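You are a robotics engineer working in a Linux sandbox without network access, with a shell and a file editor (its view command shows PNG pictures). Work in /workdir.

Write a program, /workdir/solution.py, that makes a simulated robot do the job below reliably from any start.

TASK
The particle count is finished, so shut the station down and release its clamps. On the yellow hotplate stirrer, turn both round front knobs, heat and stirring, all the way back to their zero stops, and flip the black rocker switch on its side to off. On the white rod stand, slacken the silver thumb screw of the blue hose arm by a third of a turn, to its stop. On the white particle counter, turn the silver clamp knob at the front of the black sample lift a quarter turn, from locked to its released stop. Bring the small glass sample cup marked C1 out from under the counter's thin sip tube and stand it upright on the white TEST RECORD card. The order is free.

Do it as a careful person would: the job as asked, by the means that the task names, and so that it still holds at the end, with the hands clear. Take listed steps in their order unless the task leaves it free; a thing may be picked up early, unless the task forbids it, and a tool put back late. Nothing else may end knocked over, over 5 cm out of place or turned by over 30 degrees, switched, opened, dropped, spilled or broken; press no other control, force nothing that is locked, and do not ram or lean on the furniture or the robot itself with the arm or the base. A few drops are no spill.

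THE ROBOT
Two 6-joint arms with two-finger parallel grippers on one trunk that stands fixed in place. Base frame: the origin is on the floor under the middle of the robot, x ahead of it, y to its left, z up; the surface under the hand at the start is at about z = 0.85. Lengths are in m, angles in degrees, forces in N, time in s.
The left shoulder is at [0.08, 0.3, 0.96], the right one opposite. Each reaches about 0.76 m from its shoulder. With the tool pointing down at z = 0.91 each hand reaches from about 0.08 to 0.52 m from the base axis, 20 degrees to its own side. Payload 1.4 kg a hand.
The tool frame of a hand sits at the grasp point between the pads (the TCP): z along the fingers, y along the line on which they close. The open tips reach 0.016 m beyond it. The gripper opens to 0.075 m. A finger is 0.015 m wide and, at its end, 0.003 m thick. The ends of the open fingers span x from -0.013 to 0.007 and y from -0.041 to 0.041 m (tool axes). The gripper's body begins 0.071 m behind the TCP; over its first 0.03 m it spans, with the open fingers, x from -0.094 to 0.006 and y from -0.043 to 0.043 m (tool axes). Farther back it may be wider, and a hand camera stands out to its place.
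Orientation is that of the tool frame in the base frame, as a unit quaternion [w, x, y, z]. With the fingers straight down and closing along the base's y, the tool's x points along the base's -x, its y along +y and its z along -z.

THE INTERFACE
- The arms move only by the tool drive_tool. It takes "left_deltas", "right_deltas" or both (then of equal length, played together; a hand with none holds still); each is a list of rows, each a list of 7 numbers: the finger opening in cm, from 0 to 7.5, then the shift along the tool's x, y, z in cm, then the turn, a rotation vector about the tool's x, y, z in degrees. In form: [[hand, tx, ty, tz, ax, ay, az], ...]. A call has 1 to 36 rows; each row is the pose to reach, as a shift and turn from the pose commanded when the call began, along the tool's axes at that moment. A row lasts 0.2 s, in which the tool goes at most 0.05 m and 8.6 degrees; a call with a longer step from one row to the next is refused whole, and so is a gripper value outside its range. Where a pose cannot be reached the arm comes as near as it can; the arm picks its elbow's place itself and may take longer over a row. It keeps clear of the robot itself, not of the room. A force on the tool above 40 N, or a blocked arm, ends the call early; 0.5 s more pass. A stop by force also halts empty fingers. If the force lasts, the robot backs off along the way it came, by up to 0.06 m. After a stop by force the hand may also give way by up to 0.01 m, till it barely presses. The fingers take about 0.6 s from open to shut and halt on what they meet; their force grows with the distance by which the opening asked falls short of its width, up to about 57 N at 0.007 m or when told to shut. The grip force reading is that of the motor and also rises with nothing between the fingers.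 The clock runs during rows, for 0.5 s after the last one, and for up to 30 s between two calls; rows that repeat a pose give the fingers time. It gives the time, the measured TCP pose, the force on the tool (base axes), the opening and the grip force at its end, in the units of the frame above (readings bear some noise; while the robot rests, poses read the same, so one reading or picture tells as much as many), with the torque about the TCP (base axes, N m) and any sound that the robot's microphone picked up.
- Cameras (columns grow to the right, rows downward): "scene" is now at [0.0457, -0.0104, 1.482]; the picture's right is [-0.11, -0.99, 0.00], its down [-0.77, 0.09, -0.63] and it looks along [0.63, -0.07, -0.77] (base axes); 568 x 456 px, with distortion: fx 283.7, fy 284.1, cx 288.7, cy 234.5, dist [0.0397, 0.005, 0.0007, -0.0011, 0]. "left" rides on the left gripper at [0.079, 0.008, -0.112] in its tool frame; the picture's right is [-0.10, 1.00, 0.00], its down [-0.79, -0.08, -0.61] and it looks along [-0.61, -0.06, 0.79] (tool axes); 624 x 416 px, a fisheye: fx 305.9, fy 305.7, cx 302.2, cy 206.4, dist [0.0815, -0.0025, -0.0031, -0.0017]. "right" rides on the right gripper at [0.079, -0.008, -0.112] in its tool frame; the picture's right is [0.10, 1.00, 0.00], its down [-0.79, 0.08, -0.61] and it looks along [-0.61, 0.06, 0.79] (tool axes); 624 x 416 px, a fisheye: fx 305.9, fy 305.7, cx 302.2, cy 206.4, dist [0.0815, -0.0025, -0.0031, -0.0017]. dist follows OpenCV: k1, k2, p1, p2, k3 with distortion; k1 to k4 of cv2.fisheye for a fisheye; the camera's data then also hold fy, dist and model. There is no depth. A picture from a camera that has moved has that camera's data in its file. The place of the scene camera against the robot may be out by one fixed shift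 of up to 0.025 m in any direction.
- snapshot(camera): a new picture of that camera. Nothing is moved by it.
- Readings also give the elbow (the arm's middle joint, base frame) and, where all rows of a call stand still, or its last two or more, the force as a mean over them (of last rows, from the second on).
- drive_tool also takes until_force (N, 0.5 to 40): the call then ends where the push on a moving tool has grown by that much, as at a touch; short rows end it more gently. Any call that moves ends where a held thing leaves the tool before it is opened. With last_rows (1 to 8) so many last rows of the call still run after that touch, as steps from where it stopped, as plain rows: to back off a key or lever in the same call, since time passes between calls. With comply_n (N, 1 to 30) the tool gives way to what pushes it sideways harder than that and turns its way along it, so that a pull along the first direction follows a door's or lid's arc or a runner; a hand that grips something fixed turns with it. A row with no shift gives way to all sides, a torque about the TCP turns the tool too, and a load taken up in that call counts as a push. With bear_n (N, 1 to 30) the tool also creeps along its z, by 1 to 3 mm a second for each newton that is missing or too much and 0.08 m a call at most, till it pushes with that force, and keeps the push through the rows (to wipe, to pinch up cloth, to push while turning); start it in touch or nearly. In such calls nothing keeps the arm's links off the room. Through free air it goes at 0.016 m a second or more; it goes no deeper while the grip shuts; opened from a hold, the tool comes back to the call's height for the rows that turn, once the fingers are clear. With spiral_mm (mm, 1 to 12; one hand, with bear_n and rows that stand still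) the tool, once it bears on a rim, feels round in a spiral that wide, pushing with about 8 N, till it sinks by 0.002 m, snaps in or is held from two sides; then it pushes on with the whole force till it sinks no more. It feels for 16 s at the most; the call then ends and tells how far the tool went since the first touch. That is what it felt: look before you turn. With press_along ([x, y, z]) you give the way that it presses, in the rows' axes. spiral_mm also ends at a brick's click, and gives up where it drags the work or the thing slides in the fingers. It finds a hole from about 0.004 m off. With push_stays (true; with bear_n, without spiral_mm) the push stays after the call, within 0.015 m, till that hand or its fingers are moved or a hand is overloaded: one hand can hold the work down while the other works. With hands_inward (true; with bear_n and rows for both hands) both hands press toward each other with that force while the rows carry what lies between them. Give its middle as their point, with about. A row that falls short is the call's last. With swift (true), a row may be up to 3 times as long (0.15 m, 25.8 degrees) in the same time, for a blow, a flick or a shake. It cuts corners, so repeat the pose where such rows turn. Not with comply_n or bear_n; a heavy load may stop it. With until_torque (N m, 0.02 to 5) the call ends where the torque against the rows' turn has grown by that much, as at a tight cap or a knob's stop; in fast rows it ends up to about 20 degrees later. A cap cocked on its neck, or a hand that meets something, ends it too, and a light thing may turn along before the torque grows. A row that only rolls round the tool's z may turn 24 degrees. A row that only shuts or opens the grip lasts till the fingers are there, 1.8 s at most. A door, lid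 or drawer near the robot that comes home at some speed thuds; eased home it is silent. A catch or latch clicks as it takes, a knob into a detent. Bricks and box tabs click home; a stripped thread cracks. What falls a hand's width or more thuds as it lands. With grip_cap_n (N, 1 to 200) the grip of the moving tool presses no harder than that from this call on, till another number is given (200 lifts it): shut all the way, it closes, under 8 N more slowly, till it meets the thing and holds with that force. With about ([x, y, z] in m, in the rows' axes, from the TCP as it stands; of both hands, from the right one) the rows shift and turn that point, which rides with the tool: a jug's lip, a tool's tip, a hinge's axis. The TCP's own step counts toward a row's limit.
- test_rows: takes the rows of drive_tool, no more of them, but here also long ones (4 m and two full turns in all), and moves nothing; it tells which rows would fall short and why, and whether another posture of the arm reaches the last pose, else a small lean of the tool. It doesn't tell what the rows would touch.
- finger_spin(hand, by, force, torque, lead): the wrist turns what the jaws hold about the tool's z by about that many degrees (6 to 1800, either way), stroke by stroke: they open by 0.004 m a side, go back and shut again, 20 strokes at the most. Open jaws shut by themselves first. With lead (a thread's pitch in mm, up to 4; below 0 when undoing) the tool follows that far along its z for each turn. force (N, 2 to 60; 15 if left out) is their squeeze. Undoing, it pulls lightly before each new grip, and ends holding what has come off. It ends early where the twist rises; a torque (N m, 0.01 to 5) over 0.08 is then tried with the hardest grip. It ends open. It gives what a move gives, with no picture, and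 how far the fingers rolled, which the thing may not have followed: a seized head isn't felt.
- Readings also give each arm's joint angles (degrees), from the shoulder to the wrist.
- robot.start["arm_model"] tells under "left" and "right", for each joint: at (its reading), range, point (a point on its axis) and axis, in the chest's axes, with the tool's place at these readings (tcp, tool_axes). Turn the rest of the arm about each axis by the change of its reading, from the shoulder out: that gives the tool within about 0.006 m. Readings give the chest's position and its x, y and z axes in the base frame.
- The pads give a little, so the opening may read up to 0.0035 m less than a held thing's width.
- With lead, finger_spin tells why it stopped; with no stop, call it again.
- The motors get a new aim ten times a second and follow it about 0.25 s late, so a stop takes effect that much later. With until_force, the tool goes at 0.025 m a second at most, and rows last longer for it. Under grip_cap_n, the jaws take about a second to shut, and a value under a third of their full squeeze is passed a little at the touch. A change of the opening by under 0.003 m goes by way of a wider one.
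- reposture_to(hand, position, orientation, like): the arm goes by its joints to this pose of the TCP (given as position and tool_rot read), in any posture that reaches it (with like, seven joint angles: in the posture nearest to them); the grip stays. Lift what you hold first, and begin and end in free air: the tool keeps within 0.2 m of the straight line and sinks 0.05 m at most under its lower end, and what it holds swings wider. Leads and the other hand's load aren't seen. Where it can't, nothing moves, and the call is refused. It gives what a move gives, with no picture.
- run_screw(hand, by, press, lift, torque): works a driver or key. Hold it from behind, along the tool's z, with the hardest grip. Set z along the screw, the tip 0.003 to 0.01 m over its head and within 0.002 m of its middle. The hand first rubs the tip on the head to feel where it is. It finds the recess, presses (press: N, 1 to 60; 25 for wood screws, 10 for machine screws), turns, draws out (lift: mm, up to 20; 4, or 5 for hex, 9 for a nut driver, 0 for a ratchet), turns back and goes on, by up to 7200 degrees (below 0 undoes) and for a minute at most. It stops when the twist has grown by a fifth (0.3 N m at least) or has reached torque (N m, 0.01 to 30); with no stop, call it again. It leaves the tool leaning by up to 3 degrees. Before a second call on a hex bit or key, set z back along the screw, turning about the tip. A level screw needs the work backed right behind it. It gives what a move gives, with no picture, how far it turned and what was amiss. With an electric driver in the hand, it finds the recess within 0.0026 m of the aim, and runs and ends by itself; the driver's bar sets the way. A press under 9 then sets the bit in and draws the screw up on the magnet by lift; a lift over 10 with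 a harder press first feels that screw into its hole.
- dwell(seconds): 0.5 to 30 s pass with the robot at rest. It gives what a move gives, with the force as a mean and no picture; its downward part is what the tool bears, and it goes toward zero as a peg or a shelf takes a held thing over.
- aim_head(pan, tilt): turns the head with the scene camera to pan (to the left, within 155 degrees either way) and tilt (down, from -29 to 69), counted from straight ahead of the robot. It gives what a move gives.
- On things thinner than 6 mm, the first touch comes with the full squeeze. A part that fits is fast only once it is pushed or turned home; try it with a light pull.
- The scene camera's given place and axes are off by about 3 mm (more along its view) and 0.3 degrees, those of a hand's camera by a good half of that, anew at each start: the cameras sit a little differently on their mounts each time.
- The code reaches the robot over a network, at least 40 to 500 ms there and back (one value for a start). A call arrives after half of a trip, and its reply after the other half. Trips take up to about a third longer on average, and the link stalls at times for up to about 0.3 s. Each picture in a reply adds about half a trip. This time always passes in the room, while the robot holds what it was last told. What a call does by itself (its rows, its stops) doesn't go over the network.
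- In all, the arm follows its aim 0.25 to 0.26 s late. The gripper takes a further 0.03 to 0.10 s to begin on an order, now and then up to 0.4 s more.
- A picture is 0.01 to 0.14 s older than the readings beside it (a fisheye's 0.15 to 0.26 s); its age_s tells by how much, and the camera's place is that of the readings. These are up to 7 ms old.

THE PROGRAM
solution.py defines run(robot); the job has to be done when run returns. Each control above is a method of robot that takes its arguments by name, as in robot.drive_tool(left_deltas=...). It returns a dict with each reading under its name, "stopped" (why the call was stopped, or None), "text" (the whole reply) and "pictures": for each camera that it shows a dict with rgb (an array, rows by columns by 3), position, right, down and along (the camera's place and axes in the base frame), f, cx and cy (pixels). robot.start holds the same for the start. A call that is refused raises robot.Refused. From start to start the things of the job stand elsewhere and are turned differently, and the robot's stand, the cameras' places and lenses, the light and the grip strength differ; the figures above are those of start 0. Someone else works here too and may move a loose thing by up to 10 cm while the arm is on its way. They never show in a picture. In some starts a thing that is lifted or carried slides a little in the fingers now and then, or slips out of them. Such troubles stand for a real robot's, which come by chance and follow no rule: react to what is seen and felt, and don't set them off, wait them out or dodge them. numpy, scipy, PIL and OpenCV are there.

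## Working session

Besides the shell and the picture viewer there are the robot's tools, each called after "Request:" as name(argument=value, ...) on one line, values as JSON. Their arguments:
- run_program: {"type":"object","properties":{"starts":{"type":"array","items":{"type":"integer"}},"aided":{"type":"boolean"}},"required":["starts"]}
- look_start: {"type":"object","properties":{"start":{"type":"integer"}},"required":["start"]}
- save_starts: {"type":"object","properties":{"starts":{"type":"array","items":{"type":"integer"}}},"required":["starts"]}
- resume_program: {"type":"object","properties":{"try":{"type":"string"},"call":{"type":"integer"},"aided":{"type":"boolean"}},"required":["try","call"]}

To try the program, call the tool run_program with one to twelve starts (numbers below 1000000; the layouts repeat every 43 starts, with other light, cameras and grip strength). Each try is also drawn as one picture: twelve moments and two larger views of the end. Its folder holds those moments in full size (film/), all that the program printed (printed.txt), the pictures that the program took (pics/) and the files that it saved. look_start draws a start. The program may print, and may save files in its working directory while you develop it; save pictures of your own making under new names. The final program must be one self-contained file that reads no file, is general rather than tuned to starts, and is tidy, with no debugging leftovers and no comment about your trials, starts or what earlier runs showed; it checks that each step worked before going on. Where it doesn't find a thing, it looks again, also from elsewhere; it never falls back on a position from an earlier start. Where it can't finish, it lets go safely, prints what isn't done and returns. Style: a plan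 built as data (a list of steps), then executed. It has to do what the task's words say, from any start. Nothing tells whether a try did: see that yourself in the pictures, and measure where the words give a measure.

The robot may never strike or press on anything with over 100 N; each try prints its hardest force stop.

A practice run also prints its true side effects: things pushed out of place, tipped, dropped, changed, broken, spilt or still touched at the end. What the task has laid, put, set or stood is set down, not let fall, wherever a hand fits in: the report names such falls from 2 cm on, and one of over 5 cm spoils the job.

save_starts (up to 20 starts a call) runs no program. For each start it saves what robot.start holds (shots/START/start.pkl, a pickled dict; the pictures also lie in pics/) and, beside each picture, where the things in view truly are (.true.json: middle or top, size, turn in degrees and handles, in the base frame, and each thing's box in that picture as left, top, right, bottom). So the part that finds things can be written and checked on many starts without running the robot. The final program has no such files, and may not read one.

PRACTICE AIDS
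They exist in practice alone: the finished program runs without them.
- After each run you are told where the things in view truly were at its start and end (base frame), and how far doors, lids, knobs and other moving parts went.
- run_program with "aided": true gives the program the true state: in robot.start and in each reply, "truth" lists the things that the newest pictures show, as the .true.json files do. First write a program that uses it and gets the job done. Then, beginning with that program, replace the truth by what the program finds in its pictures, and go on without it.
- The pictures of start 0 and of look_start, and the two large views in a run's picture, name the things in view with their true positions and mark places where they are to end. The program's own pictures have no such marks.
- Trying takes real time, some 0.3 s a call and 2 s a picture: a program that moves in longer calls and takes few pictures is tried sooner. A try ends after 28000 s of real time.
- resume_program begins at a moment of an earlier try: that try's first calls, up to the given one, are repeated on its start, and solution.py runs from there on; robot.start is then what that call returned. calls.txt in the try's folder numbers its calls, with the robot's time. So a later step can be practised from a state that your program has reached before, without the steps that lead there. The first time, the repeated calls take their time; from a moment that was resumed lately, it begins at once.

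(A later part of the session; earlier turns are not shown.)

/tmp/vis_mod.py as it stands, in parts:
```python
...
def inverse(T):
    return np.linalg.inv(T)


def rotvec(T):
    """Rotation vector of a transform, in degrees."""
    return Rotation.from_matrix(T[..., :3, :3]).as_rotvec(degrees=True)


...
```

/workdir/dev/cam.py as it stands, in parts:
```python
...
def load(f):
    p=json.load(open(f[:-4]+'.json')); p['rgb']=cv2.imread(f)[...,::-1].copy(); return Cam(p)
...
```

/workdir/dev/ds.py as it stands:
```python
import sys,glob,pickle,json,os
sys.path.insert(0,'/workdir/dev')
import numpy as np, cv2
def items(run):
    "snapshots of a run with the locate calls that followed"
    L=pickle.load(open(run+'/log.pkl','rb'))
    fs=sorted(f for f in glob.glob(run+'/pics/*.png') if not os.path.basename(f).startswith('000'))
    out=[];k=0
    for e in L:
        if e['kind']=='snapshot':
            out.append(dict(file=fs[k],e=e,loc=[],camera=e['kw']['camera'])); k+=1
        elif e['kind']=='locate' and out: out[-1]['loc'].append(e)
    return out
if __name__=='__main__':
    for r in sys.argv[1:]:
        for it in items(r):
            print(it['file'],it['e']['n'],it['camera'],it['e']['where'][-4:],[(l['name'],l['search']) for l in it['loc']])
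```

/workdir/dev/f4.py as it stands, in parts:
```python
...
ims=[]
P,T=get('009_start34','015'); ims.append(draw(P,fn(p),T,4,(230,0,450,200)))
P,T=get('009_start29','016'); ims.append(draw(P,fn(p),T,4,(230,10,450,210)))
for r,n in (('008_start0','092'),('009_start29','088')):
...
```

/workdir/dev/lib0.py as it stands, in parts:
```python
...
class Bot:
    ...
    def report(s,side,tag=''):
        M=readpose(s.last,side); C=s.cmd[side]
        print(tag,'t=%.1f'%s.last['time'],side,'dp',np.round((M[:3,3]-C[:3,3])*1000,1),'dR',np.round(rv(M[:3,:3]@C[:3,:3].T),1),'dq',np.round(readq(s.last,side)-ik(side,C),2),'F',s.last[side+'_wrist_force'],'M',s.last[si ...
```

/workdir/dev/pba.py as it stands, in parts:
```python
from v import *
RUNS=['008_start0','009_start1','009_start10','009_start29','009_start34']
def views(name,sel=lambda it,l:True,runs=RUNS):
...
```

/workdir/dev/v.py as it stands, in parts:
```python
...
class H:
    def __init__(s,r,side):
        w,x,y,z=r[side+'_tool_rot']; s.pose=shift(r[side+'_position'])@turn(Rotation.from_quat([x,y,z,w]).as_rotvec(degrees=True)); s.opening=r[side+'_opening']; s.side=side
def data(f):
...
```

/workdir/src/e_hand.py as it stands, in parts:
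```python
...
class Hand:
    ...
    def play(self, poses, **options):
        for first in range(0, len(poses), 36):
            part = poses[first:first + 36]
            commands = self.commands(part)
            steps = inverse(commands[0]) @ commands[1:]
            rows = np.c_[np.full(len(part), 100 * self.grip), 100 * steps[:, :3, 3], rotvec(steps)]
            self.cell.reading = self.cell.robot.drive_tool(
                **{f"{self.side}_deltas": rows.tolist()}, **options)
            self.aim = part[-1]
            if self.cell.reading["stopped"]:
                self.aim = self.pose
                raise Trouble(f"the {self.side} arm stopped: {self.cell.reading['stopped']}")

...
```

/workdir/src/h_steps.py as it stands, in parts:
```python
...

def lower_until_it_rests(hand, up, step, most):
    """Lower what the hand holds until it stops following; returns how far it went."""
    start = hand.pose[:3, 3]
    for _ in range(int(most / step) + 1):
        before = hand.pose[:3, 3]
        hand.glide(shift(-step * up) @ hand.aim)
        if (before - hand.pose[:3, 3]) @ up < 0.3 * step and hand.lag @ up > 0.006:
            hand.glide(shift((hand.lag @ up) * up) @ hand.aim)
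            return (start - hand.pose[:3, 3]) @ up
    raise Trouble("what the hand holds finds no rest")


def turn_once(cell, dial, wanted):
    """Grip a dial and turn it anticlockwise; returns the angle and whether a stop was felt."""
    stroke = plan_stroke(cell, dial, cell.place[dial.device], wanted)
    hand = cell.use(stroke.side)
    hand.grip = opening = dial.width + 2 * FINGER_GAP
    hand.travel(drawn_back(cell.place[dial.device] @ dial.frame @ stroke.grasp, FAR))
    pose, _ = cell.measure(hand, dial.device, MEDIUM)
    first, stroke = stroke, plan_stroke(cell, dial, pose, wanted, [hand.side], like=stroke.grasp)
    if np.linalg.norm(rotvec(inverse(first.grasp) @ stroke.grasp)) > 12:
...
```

View /workdir/view/a.png

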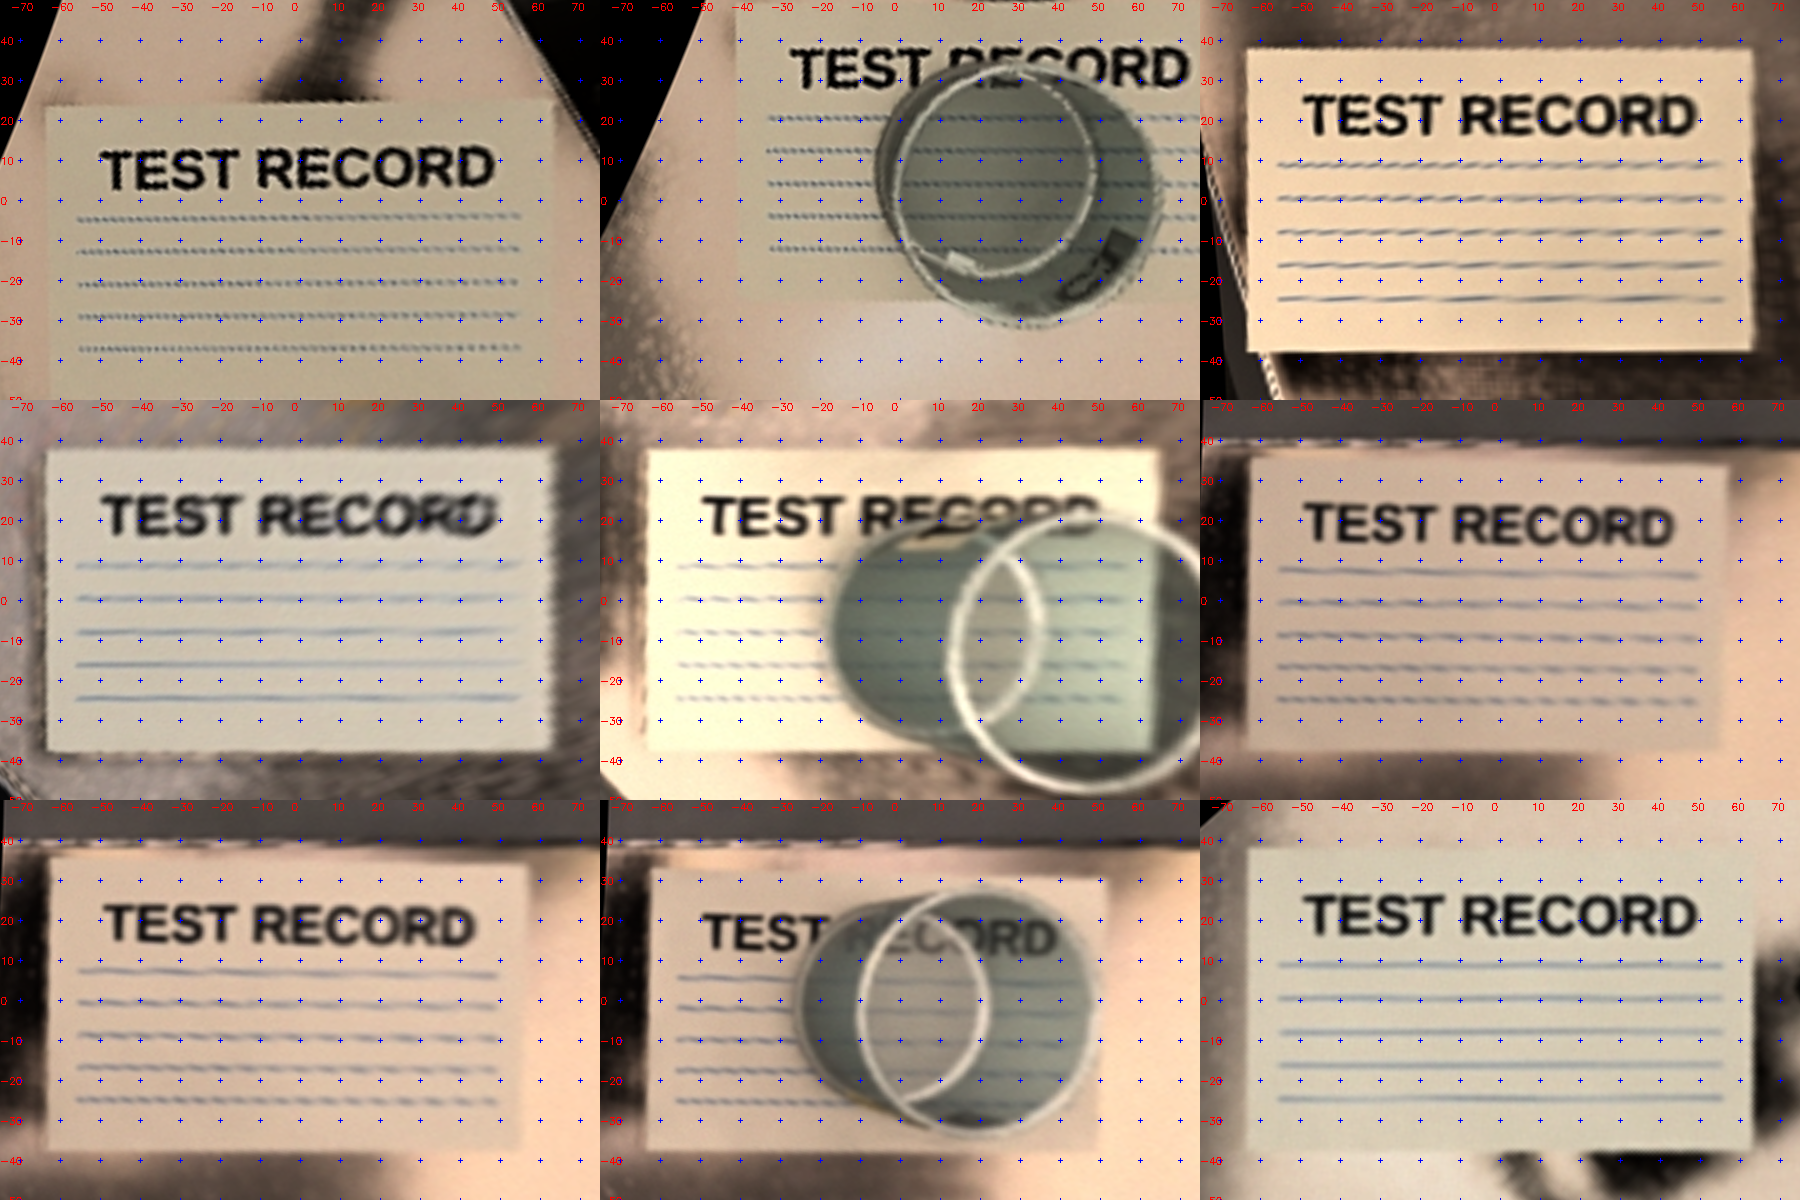

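```bash
cd /workdir && cat > dev/f12.py <<'E'
from v import *
for r in ('009_start10','009_start34','009_start29'):
    L=pickle.load(open(f'runs/{r}/log.pkl','rb')); last=None; line=''
    for e in L:
        if e['kind']=='drive_tool': last=e
        if e['kind']=='play' and 'turn_once' in e['where']:
            w=e['where'][e['where'].index('turn_once'):]
            s=e['side']; o=last['out']; z=e['p1'][:3,2]
            if w==['turn_once','squeeze']: print(line); line='%s %s op%.1f| '%(r[4:],e['where'][e['where'].index('turn_once')-1][:5],1000*o[s+'_opening'])
            if w in(['turn_once'],['turn_once','squeeze']): line+='%.1f/%.2f/%.0f '%(rotvec(inverse(e['a1'])@e['p1'])[2],np.dot(o[s+'_ft_torque'],z),1000*(e['p1']-e['a1'])[2,3])
            if 'lower_until_it_rests' in w: line+='[z%.0f lag%.0f] '%(1000*e['p1'][2,3],1000*(e['p1']-e['a1'])[2,3])
    print(line)
E
python dev/f12.py; grep -n "STOPPED\|Not done\|  !" runs/009*/printed.txt | cut -c1-260
```

```text
start10 zero_ op33.9| 0.2/-0.01/1 0.4/0.09/1 0.4/-0.00/0 0.2/0.08/-0 -0.2/0.03/-0 0.1/0.02/1 0.1/0.03/2 0.3/0.04/3 0.2/0.10/4 1.4/0.37/5 
start10 zero_ op32.9| 1.0/-0.01/4 0.7/-0.07/2 0.3/-0.04/3 -0.0/-0.02/2 0.1/-0.03/2 0.4/-0.01/2 0.8/0.07/1 0.6/0.08/1 0.3/0.06/2 -0.1/0.14/2 -1.3/0.06/3 
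start10 slack op24.4| 0.1/-0.03/3 0.0/0.00/5 0.1/0.08/7 0.1/-0.06/6 -0.1/-0.07/0 
start10 slack op24.5| -0.1/-0.01/2 0.5/0.09/2 0.6/0.07/4 0.5/0.01/6 0.3/-0.03/8 1.8/0.25/10 1.7/0.29/10 
start10 slack op24.4| 1.0/0.07/10 2.3/0.29/10 2.5/0.28/12 
start10 relea op42.6| -0.5/-0.07/3 -0.1/-0.05/4 0.1/0.07/4 0.3/-0.02/4 0.4/-0.00/5 0.5/0.10/6 0.4/0.08/6 3.2/0.45/4 

start34 zero_ op33.4| 0.4/0.14/2 0.5/0.11/2 0.4/0.11/2 0.3/0.12/1 0.0/0.10/1 0.2/0.02/-1 0.3/-0.02/-1 0.4/0.09/-1 0.8/0.05/-2 1.5/0.08/-3 
start34 zero_ op32.7| -0.1/0.06/-0 0.2/-0.00/-0 0.2/0.15/-1 0.1/0.03/-2 -0.0/0.06/-2 0.0/-0.01/-2 0.2/-0.03/-2 0.3/-0.02/-2 0.7/-0.06/-1 0.8/-0.08/-1 
start34 slack op24.4| -0.1/0.03/-0 0.1/0.17/-2 0.1/0.02/-2 -0.0/0.09/-4 -0.1/0.09/-6 
start34 slack op24.2| -0.1/0.05/-0 0.3/0.10/-2 0.3/0.10/-2 0.3/0.05/-3 0.5/0.08/-3 1.7/0.32/-1 2.7/0.40/-1 
start34 slack op24.1| -0.0/-0.00/2 2.4/0.38/1 2.1/0.37/1 
start34 relea op43.3| 0.1/0.08/2 0.3/-0.04/2 0.6/0.04/1 0.8/-0.02/0 0.7/0.01/-0 0.6/0.07/-0 1.5/0.31/-1 4.1/0.65/-4 

start29 zero_ op32.1| 0.1/0.01/1 0.1/0.09/1 0.0/0.08/1 -0.1/0.08/1 -0.0/-0.04/1 0.3/0.06/1 -0.0/0.08/1 0.4/0.08/2 0.4/0.10/2 1.6/0.28/3 
start29 zero_ op31.9| -0.3/0.02/2 0.1/0.03/2 -0.0/0.09/2 -0.2/0.11/2 0.1/0.09/3 -0.0/0.02/3 -0.0/-0.00/3 -0.0/0.08/4 -0.1/-0.04/4 0.0/0.06/4 1.9/0.31/5 
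start29 slack op24.7| -0.0/0.10/-1 0.6/0.05/-0 0.3/0.03/-1 0.5/-0.01/-5 0.7/0.04/-8 
start29 slack op24.3| 0.1/0.05/2 1.0/0.07/2 1.0/0.10/1 0.8/0.08/1 0.6/0.10/-0 2.4/0.34/0 2.7/0.42/-0 
start29 slack op24.3| -0.1/-0.01/2 2.0/0.31/3 2.1/0.39/3 
runs/009_start1/printed.txt:25:STOPPED 29 stopped in row 4 (right hand): the held thing left the tool; the commanded pose is now the measured one
runs/009_start1/printed.txt:27:Not done: turn the heat knob to zero (the right arm stopped: stopped in row 4 (right hand): the held thing left the tool; the commanded pose is now the measured one)
runs/009_start1/printed.txt:64:Not done: switch the hotplate off (the right arm does not get to its place)
runs/009_start1/printed.txt:79:Not done: slacken the thumb screw (the fingers missed the thumb screw)
runs/009_start1/printed.txt:97:STOPPED 111 stopped in row 2 (right hand): the force on the tool passed its limit at 40 N (the readings are from after the stop); the commanded pose is now the measured one
runs/009_start1/printed.txt:99:Not done: stand the cup on the card (the right arm stopped: stopped in row 2 (right hand): the force on the tool passed its limit at 40 N (the readings are from after the stop); the commanded pose is now the measured one)
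runs/009_start1/printed.txt:115:Not done: release the lift clamp (the fingers missed the clamp knob)
runs/009_start29/printed.txt:208:STOPPED 252 stopped in row 2 (right hand): the force on the tool passed its limit at 44 N (the readings are from after the stop); the commanded pose is now the measured one
runs/009_start29/printed.txt:210:Not done: release the lift clamp (the right arm stopped: stopped in row 2 (right hand): the force on the tool passed its limit at 44 N (the readings are from after the stop); the commanded pose is now the measured one)
```

```bash
cd /workdir && ls -la . src dev && wc -l src/*.py && cat src/a_geom.py src/b_arm.py src/c_things.py
```

```text
.:
total 76
drwxr-xr-x  9 agent agent  4096 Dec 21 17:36 .
drwxr-xr-x 22 root  root   4096 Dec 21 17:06 ..
drwxr-xr-x  2 agent agent  4096 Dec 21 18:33 dev
drwxr-xr-x  2 agent agent  4096 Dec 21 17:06 pics
drwxr-xr-x 11 agent agent  4096 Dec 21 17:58 runs
drwxr-xr-x 49 agent agent  4096 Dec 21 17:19 shots
-rw-r--r--  1 agent agent 40708 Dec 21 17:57 solution.py
drwxr-xr-x  2 agent agent  4096 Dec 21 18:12 src
drwxr-xr-x  3 agent agent  4096 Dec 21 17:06 start0
drwxr-xr-x  2 agent agent  4096 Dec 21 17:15 view

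dev:
total 228
drwxr-xr-x 2 agent agent  4096 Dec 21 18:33 .
drwxr-xr-x 9 agent agent  4096 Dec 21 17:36 ..
-rw-r--r-- 1 agent agent  1582 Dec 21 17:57 aid_vision.py
-rw-r--r-- 1 agent agent  1983 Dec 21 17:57 aid_wrap.py
-rw-r--r-- 1 agent agent  1513 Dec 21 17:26 ba.py
-rw-r--r-- 1 agent agent  3709 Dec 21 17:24 cam.py
-rw-r--r-- 1 agent agent 10208 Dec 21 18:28 ct.pkl
-rw-r--r-- 1 agent agent   894 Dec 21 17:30 ct_T.pkl
-rw-r--r-- 1 agent agent   744 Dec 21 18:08 ds.py
-rw-r--r-- 1 agent agent  1222 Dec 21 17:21 e1.py
-rw-r--r-- 1 agent agent  1504 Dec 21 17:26 e2.py
-rw-r--r-- 1 agent agent  3078 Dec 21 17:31 e3.py
-rw-r--r-- 1 agent agent   474 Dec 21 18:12 f1.py
-rw-r--r-- 1 agent agent  1697 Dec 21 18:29 f10.py
-rw-r--r-- 1 agent agent   465 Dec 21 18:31 f11.py
-rw-r--r-- 1 agent agent   838 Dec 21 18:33 f12.py
-rw-r--r-- 1 agent agent   374 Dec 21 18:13 f2.py
-rw-r--r-- 1 agent agent  2426 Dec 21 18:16 f3.py
-rw-r--r-- 1 agent agent   470 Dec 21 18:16 f4.py
-rw-r--r-- 1 agent agent   600 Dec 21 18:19 f5.py
-rw-r--r-- 1 agent agent   916 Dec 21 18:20 f6.py
-rw-r--r-- 1 agent agent   449 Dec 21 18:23 f7.py
-rw-r--r-- 1 agent agent  1182 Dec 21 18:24 f8.py
-rw-r--r-- 1 agent agent  1620 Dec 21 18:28 f9.py
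-rw-r--r-- 1 agent agent  2935 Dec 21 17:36 feas.py
-rw-r--r-- 1 agent agent   945 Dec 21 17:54 fric.py
-rw-r--r-- 1 agent agent  9470 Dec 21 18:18 hp.pkl
-rw-r--r-- 1 agent agent   770 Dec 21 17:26 hp_T.pkl
-rw-r--r-- 1 agent agent  4261 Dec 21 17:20 lib0.py
-rw-r--r-- 1 agent agent  2108 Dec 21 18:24 m_ct.py
-rw-r--r-- 1 agent agent  1702 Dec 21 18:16 m_hp.py
-rw-r--r-- 1 agent agent  1092 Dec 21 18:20 m_st.py
-rw-r--r-- 1 agent agent   252 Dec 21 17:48 mkaid.sh
-rw-r--r-- 1 agent agent   811 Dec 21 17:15 mont.py
-rw-r--r-- 1 agent agent  2196 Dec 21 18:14 pba.py
-rw-r--r-- 1 agent agent  2574 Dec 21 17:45 plantest.py
-rw-r--r-- 1 agent agent  8802 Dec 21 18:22 st.pkl
-rw-r--r-- 1 agent agent  1514 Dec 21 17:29 st_T.pkl
-rw-r--r-- 1 agent agent   950 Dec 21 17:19 summ.py
-rw-r--r-- 1 agent agent   479 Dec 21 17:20 t1.py
-rw-r--r-- 1 agent agent  1125 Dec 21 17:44 t10.py
-rw-r--r-- 1 agent agent   379 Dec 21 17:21 t2.py
-rw-r--r-- 1 agent agent   955 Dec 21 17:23 t3.py
-rw-r--r-- 1 agent agent   317 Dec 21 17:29 t4.py
-rw-r--r-- 1 agent agent  1990 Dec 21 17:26 t5.py
-rw-r--r-- 1 agent agent  1391 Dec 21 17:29 t6.py
-rw-r--r-- 1 agent agent  1851 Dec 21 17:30 t7.py
-rw-r--r-- 1 agent agent  1259 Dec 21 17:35 t8.py
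-rw-r--r-- 1 agent agent  1353 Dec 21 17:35 t9.py
-rw-r--r-- 1 agent agent  3208 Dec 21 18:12 v.py

src:
total 80
drwxr-xr-x 2 agent agent  4096 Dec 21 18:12 .
drwxr-xr-x 9 agent agent  4096 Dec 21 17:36 ..
-rw-r--r-- 1 agent agent  2919 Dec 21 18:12 a_geom.py
-rw-r--r-- 1 agent agent  5676 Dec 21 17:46 b_arm.py
-rw-r--r-- 1 agent agent  3755 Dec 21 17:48 c_things.py
-rw-r--r-- 1 agent agent 14021 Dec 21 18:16 d1_fit.py
-rw-r--r-- 1 agent agent  3487 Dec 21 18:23 d2_models.py
-rw-r--r-- 1 agent agent  5687 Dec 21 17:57 e_hand.py
-rw-r--r-- 1 agent agent  9690 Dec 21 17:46 f_plans.py
-rw-r--r-- 1 agent agent  2646 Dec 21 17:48 g_cell.py
-rw-r--r-- 1 agent agent  5992 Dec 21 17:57 h_steps.py
-rw-r--r-- 1 agent agent   816 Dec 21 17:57 z_run.py
   98 src/a_geom.py
  120 src/b_arm.py
   87 src/c_things.py
  267 src/d1_fit.py
   80 src/d2_models.py
  136 src/e_hand.py
  213 src/f_plans.py
   60 src/g_cell.py
  155 src/h_steps.py
   27 src/z_run.py
 1243 total
"""Shut down the particle-count station.

The head camera finds the three devices, the cup and the card. Each thing is
then measured again with a hand camera, by fitting a model of its edges, just
before the hand works on it. Every step checks its own result.
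"""
from dataclasses import dataclass
from functools import cached_property
from itertools import product

import cv2
import numpy as np
from scipy.ndimage import map_coordinates
from scipy.spatial.transform import Rotation

# ---------------------------------------------------------------- geometry

X, Y, Z = np.eye(3)
SIDES = ("left", "right")
BENCH_Z = 0.85


class Trouble(Exception):
    """A step cannot go on as planned."""


def unit(v):
    v = np.asarray(v, float)
    return v / (np.linalg.norm(v, axis=-1, keepdims=True) + 1e-12)


def shift(*offset):
    """Transform for a shift, given as x, y, z or as one vector (or many)."""
    offset = np.asarray(offset if len(offset) == 3 else offset[0], float)
    T = np.tile(np.eye(4), offset.shape[:-1] + (1, 1))
    T[..., :3, 3] = offset
    return T


def turn(axis, degrees=1.0):
    """Transform(s) for a turn about an axis; turn(v) takes v as a rotation vector."""
    vector = np.asarray(degrees, float)[..., None] * np.asarray(axis, float)
    T = shift(np.zeros_like(vector))
    matrix = Rotation.from_rotvec(vector.reshape(-1, 3), degrees=True).as_matrix()
    T[..., :3, :3] = matrix.reshape(vector.shape + (3,))
    return T


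def inverse(T):
    return np.linalg.inv(T)


def rotvec(T):
    """Rotation vector of a transform, in degrees."""
    return Rotation.from_matrix(T[..., :3, :3]).as_rotvec(degrees=True)


def carry(T, points):
    """Points, given in frame T, in the frame that T is given in."""
    return np.asarray(points, float) @ np.swapaxes(T[..., :3, :3], -1, -2) + (
        T[..., None, :3, 3] if T.ndim > 2 else T[:3, 3])


def heading(T):
    return np.degrees(np.arctan2(T[1, 0], T[0, 0]))


def on_bench(x, y, yaw=0.0):
    return shift(x, y, BENCH_Z) @ turn(Z, yaw)


def aim(pitch, yaw=0.0, roll=0.0):
    """Tool orientation: fingers ahead, pitched down, yawed left, then rolled."""
    return turn(Z, yaw) @ turn(Y, 90 + np.asarray(pitch, float)) @ turn(Z, roll)


def drawn_back(T, distance):
    return T @ shift(0, 0, -distance)


def between(A, B, step, angle=5.5):
    """Poses along the straight way from A (left out) to B."""
    vector = rotvec(inverse(A) @ B)
    offset = B[:3, 3] - A[:3, 3]
    count = int(max(np.linalg.norm(offset) / step, np.linalg.norm(vector) / angle)) + 1
    parts = np.arange(1, count + 1) / count
    return shift(parts[:, None] * offset) @ A @ turn(vector, parts)


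def wrap(degrees, period=360.0):
    return (degrees + period / 2) % period - period / 2


def grid(*axes):
    """All combinations of the given values, one flat array for each axis."""
    return [a.ravel() for a in np.meshgrid(*axes, indexing="ij")]


# ---------------------------------------------------------------- arm model

UPPER_ARM, FOREARM, WRIST_LINK, FOREARM_BEND = 0.264, 0.2522, 0.074, 13.76
WRIST_TO_TCP = np.array([0.044, 0.0, 0.1657])
ARM_BASE = {"left": np.array([0.06, 0.3, 0.96]), "right": np.array([0.06, -0.3, 0.96])}
SHOULDER_OFFSET = 0.02
JOINT_LOW = np.array([-120.0, -60.0, 20.0, -85.0, -84.0, -115.0])
JOINT_HIGH = np.array([120.0, 110.0, 168.0, 85.0, 84.0, 115.0])
FULL_OPENING = 0.075
TIP_Z = 0.015
AMPLE_GAP = 0.05
# Sections of a finger in the tool frame: z, least x, greatest x, thickness.
FINGER = [(0.014, -0.007, 0.007, 0.0036), (0.007, -0.012, 0.007, 0.0045),
          (0.0, -0.017, 0.007, 0.0056), (-0.008, -0.023, 0.008, 0.007),
          (-0.017, -0.029, 0.009, 0.009), (-0.028, -0.038, 0.01, 0.0125),
          (-0.042, -0.052, 0.012, 0.017), (-0.057, -0.09, 0.016, 0.021)]


def arm_frames(side, q):
    """Shoulder, elbow, forearm end, wrist and tool frames for joint angles q."""
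    q = np.asarray(q, float)
    shoulder = shift(ARM_BASE[side]) @ turn(Z, q[..., 0]) @ shift(SHOULDER_OFFSET, 0, 0)
    elbow = shoulder @ turn(Y, q[..., 1]) @ shift(0, 0, UPPER_ARM)
    end = elbow @ turn(Y, q[..., 2] - FOREARM_BEND) @ shift(0, 0, FOREARM)
    wrist = end @ turn(Y, q[..., 3] + FOREARM_BEND) @ shift(0, 0, WRIST_LINK)
    tool = wrist @ turn(X, q[..., 4]) @ turn(Z, q[..., 5]) @ shift(WRIST_TO_TCP)
    return shoulder, elbow, end, wrist, tool


def solve_joints(side, T):
    """Elbow-up joint angles for tool poses; a pose out of reach gets a straight elbow."""
    wrist = T[..., :3, 3] - T[..., :3, :3] @ WRIST_TO_TCP - ARM_BASE[side]
    yaw = np.degrees(np.arctan2(wrist[..., 1], wrist[..., 0]))
    local = turn(Z, -yaw) @ T
    sway = np.degrees(np.arcsin(np.clip(-local[..., 1, 2], -1, 1)))
    pitch = wrap(np.degrees(np.arctan2(local[..., 0, 2], local[..., 2, 2])) - 120) + 120
    roll = np.degrees(np.arctan2(local[..., 1, 0], local[..., 1, 1]))
    out = (np.hypot(wrist[..., 0], wrist[..., 1]) - SHOULDER_OFFSET
           - WRIST_LINK * np.sin(np.radians(pitch)))
    up = wrist[..., 2] - WRIST_LINK * np.cos(np.radians(pitch))
    cosine = (out ** 2 + up ** 2 - UPPER_ARM ** 2 - FOREARM ** 2) / (2 * UPPER_ARM * FOREARM)
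    bend = np.arccos(np.clip(cosine, -1, 1))
    shoulder = np.degrees(np.arctan2(out, up) - np.arctan2(
        FOREARM * np.sin(bend), UPPER_ARM + FOREARM * np.cos(bend)))
    elbow = np.degrees(bend) + FOREARM_BEND
    return np.stack([yaw, shoulder, elbow, pitch - shoulder - elbow, sway, roll], -1)


def joint_room(q):
    """Degrees to the nearest joint limit; below zero where the pose is out of range."""
    return np.minimum(q - JOINT_LOW, JOINT_HIGH - q).min(-1)


def hand_balls(opening):
    """Balls (x, y, z, radius) that fill the hand, in the tool frame."""
    balls = [(x, sign * (opening / 2 + thickness / 2), z, thickness / 2)
             for z, back, front, thickness in FINGER for sign in (-1, 1)
             for x in np.linspace(back + thickness / 2, front - thickness / 2, 3)]
    balls += [(x, y, -0.08, 0.015) for x in (-0.081, -0.044, -0.007) for y in (-0.03, 0, 0.03)]
    balls += [(-0.044, 0, z, 0.036) for z in (-0.11, -0.14, -0.17)]
    balls += [(-0.082, 0, -0.11, 0.018), (0.01, 0, -0.12, 0.012), (0.045, 0, -0.12, 0.012),
              (0.087, 0, -0.122, 0.021)]
    return np.array(balls)


def arm_balls(side, q, opening):
    """Centres (poses, balls, 3) and radii of the balls that cover a whole arm."""
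    shoulder, elbow, end, wrist, tool = arm_frames(side, np.reshape(q, (-1, 6)))
    hand = hand_balls(opening)
    forearm = [(-0.05 * np.sin(np.pi * min(t * 1.6, 1 - t / 2)), 0, t * FOREARM)
               for t in np.linspace(0, 1, 6)]
    upper_arm = [(0, 0, -t * UPPER_ARM) for t in (0.25, 0.5, 0.75)]
    centres = [carry(tool, hand[:, :3]), carry(wrist, [(-0.055, 0, 0), (-0.04, 0, -0.055)]),
               carry(elbow @ turn(Y, np.reshape(q, (-1, 6))[:, 2] - FOREARM_BEND), forearm),
               carry(elbow, upper_arm)]
    radii = np.r_[hand[:, 3], 0.047, 0.05, np.full(9, 0.055)]
    return np.concatenate(centres, 1), radii


@dataclass
class Solid:
    """A box about the origin of its frame, widened in x and y by a radius."""
    name: str
    frame: np.ndarray
    half: np.ndarray
    radius: float = 0.0

    def placed(self, T):
        return Solid(self.name, T @ self.frame, self.half, self.radius)

    def distance(self, points):
        d = np.abs((points - self.frame[:3, 3]) @ self.frame[:3, :3]) - self.half
        flat = (np.hypot(np.maximum(d[..., 0], 0), np.maximum(d[..., 1], 0))
                + np.minimum(np.maximum(d[..., 0], d[..., 1]), 0) - self.radius)
        return (np.hypot(np.maximum(flat, 0), np.maximum(d[..., 2], 0))
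                + np.minimum(np.maximum(flat, d[..., 2]), 0))


def box(name, xs, ys, zs, radius=0.0, frame=np.eye(4)):
    low, high = np.array([xs, ys, zs], float).T
    return Solid(name, frame @ shift((low + high) / 2), (high - low) / 2, radius)


def post(name, x, y, zs, radius, frame=np.eye(4)):
    return box(name, (x, x), (y, y), zs, radius, frame)


def clearance(side, q, opening, solids):
    """For each posture, the gap between the arm and the nearest solid, up to AMPLE_GAP."""
    centres, radii = arm_balls(side, q, opening)
    middles = (centres.max(0) + centres.min(0)) / 2
    spreads = np.linalg.norm(centres - middles, axis=-1).max(0) + radii
    gaps = np.full(len(centres), AMPLE_GAP)
    for solid in solids:
        near = solid.distance(middles) - spreads < AMPLE_GAP
        if near.any():
            gaps = np.minimum(gaps, (solid.distance(centres[:, near]) - radii[near]).min(-1))
    return gaps


# ---------------------------------------------------------------- the things
# Each thing has a frame on the bench, with x from its front to its back. The
# hotplate's lies between its knobs, the stand's under its thumb screw (and it
# sinks with the hose arm), the counter's under the column of the sample lift.

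PANEL = shift(0, 0, 0.043) @ turn(Y, -27.3)
SWITCH_BUTTON = np.array([0.135, 0.107, 0.052])
CUP_RADIUS, CUP_HEIGHT = 0.0285, 0.036
CARD_HALF, CARD_THICKNESS = np.array([0.0635, 0.038]), 0.002
PLATFORM = box("platform", (-0.033, 0.021), (0.030, 0.140), (0, 0.024), 0.015)
PLATFORM_Z = 0.024
SCREW_Z, HOSE_ARM_DROP = 0.302, 0.068


@dataclass
class Dial:
    """A round control. Its frame lies where it is gripped, with z along its axis, inward."""
    name: str
    device: str
    frame: np.ndarray
    width: float
    travel: float
    squeeze: float
    leans: tuple


KNOB_LEANS = (0, -10, 10, -20, 20, -30, -38)
HEAT_KNOB = Dial("heat knob", "hotplate", PANEL @ shift(0, 0.042, 0.012) @ turn(Y, 180),
                 width=0.0345, travel=270, squeeze=20, leans=KNOB_LEANS)
STIR_KNOB = Dial("stirring knob", "hotplate", PANEL @ shift(0, -0.042, 0.012) @ turn(Y, 180),
                 width=0.0345, travel=270, squeeze=20, leans=KNOB_LEANS)
THUMB_SCREW = Dial("thumb screw", "stand", shift(-0.015, 0, SCREW_Z) @ aim(0),
                   width=0.0247, travel=120, squeeze=28, leans=KNOB_LEANS)
CLAMP_KNOB = Dial("clamp knob", "counter", shift(-0.044, 0, 0.052) @ aim(0),
                  width=0.039, travel=90, squeeze=20, leans=(22, 26, 30, 34, 38, 44))

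BENCH = box("bench", (-2, 2), (-2, 2), (0, BENCH_Z))
TRUNK = box("trunk", (-0.1, 0.06), (-0.1, 0.1), (0, 1.6), 0.04)
SOLIDS = {
    "hotplate": [
        box("panel", (-0.032, 0.07), (-0.102, 0.102), (-0.02, 0), frame=PANEL),
        box("housing", (0.055, 0.33), (-0.102, 0.102), (0, 0.068)),
        box("plate", (0.1, 0.3), (-0.093, 0.093), (0, 0.1)),
        post("beaker", 0.174, 0.009, (0.1, 0.26), 0.058),
        post("heat knob", 0, 0.042, (0, 0.018), 0.0172, PANEL),
        post("stirring knob", 0, -0.042, (0, 0.018), 0.0172, PANEL)],
    "stand": [
        post("rod", 0.012, -0.02, (0, 0.8), 0.0065),
        box("foot", (-0.0375, 0.2075), (-0.115, 0.035), (0, 0.024)),
        box("boss", (0, 0.024), (-0.033, 0.015), (0.291, 0.319)),
        box("hose", (0.006, 0.03), (0.015, 0.16), (0.295, 0.35)),
        post("thumb screw", 0, 0, (-0.004, 0.004), 0.0124, THUMB_SCREW.frame)],
    "counter": [
        PLATFORM,
        post("column", 0, 0, (0, 0.3), 0.018),
        box("head", (-0.015, 0.385), (-0.039, 0.196), (0.282, 0.445)),
        box("body", (0.1, 0.385), (-0.039, 0.196), (0, 0.3)),
        box("body", (0.04, 0.2), (-0.039, 0.086), (0, 0.3)),
        post("tube", -0.005, 0.099, (0.067, 0.13), 0.002),
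        box("tube", (-0.005, 0.002), (0.075, 0.099), (0.13, 0.2), 0.002),
        box("tube", (-0.003, 0.005), (0.056, 0.08), (0.2, 0.3), 0.002),
        box("keyboard", (-0.15, 0.04), (-0.57, -0.104), (0, 0.037)),
        box("monitor", (0.08, 0.3), (-0.75, -0.19), (0, 0.45)),
        post("clamp knob", 0, 0, (-0.007, 0.007), 0.0205, CLAMP_KNOB.frame)],
    "cup": [post("cup", 0, 0, (0, CUP_HEIGHT), CUP_RADIUS)],
    "card": [],
}


@dataclass
class Sight:
    """How to look at a thing: the fingers aim at `point` from `back` away, with this pitch and yaw."""
    point: tuple
    pitch: float
    yaw: float = 0.0
    back: float = 0.1


SIGHTS = {
    "hotplate": Sight((0.01, 0, 0.05), pitch=66),
    "stand": Sight((-0.015, 0.02, SCREW_Z), pitch=12, back=0.12),
    "counter": Sight((-0.035, 0.04, 0.05), pitch=45, back=0.11),
    "cup": Sight((0, 0, 0.03), pitch=52, back=0.12),
    "card": Sight((0, 0, 0), pitch=80, back=0.11),
}
```

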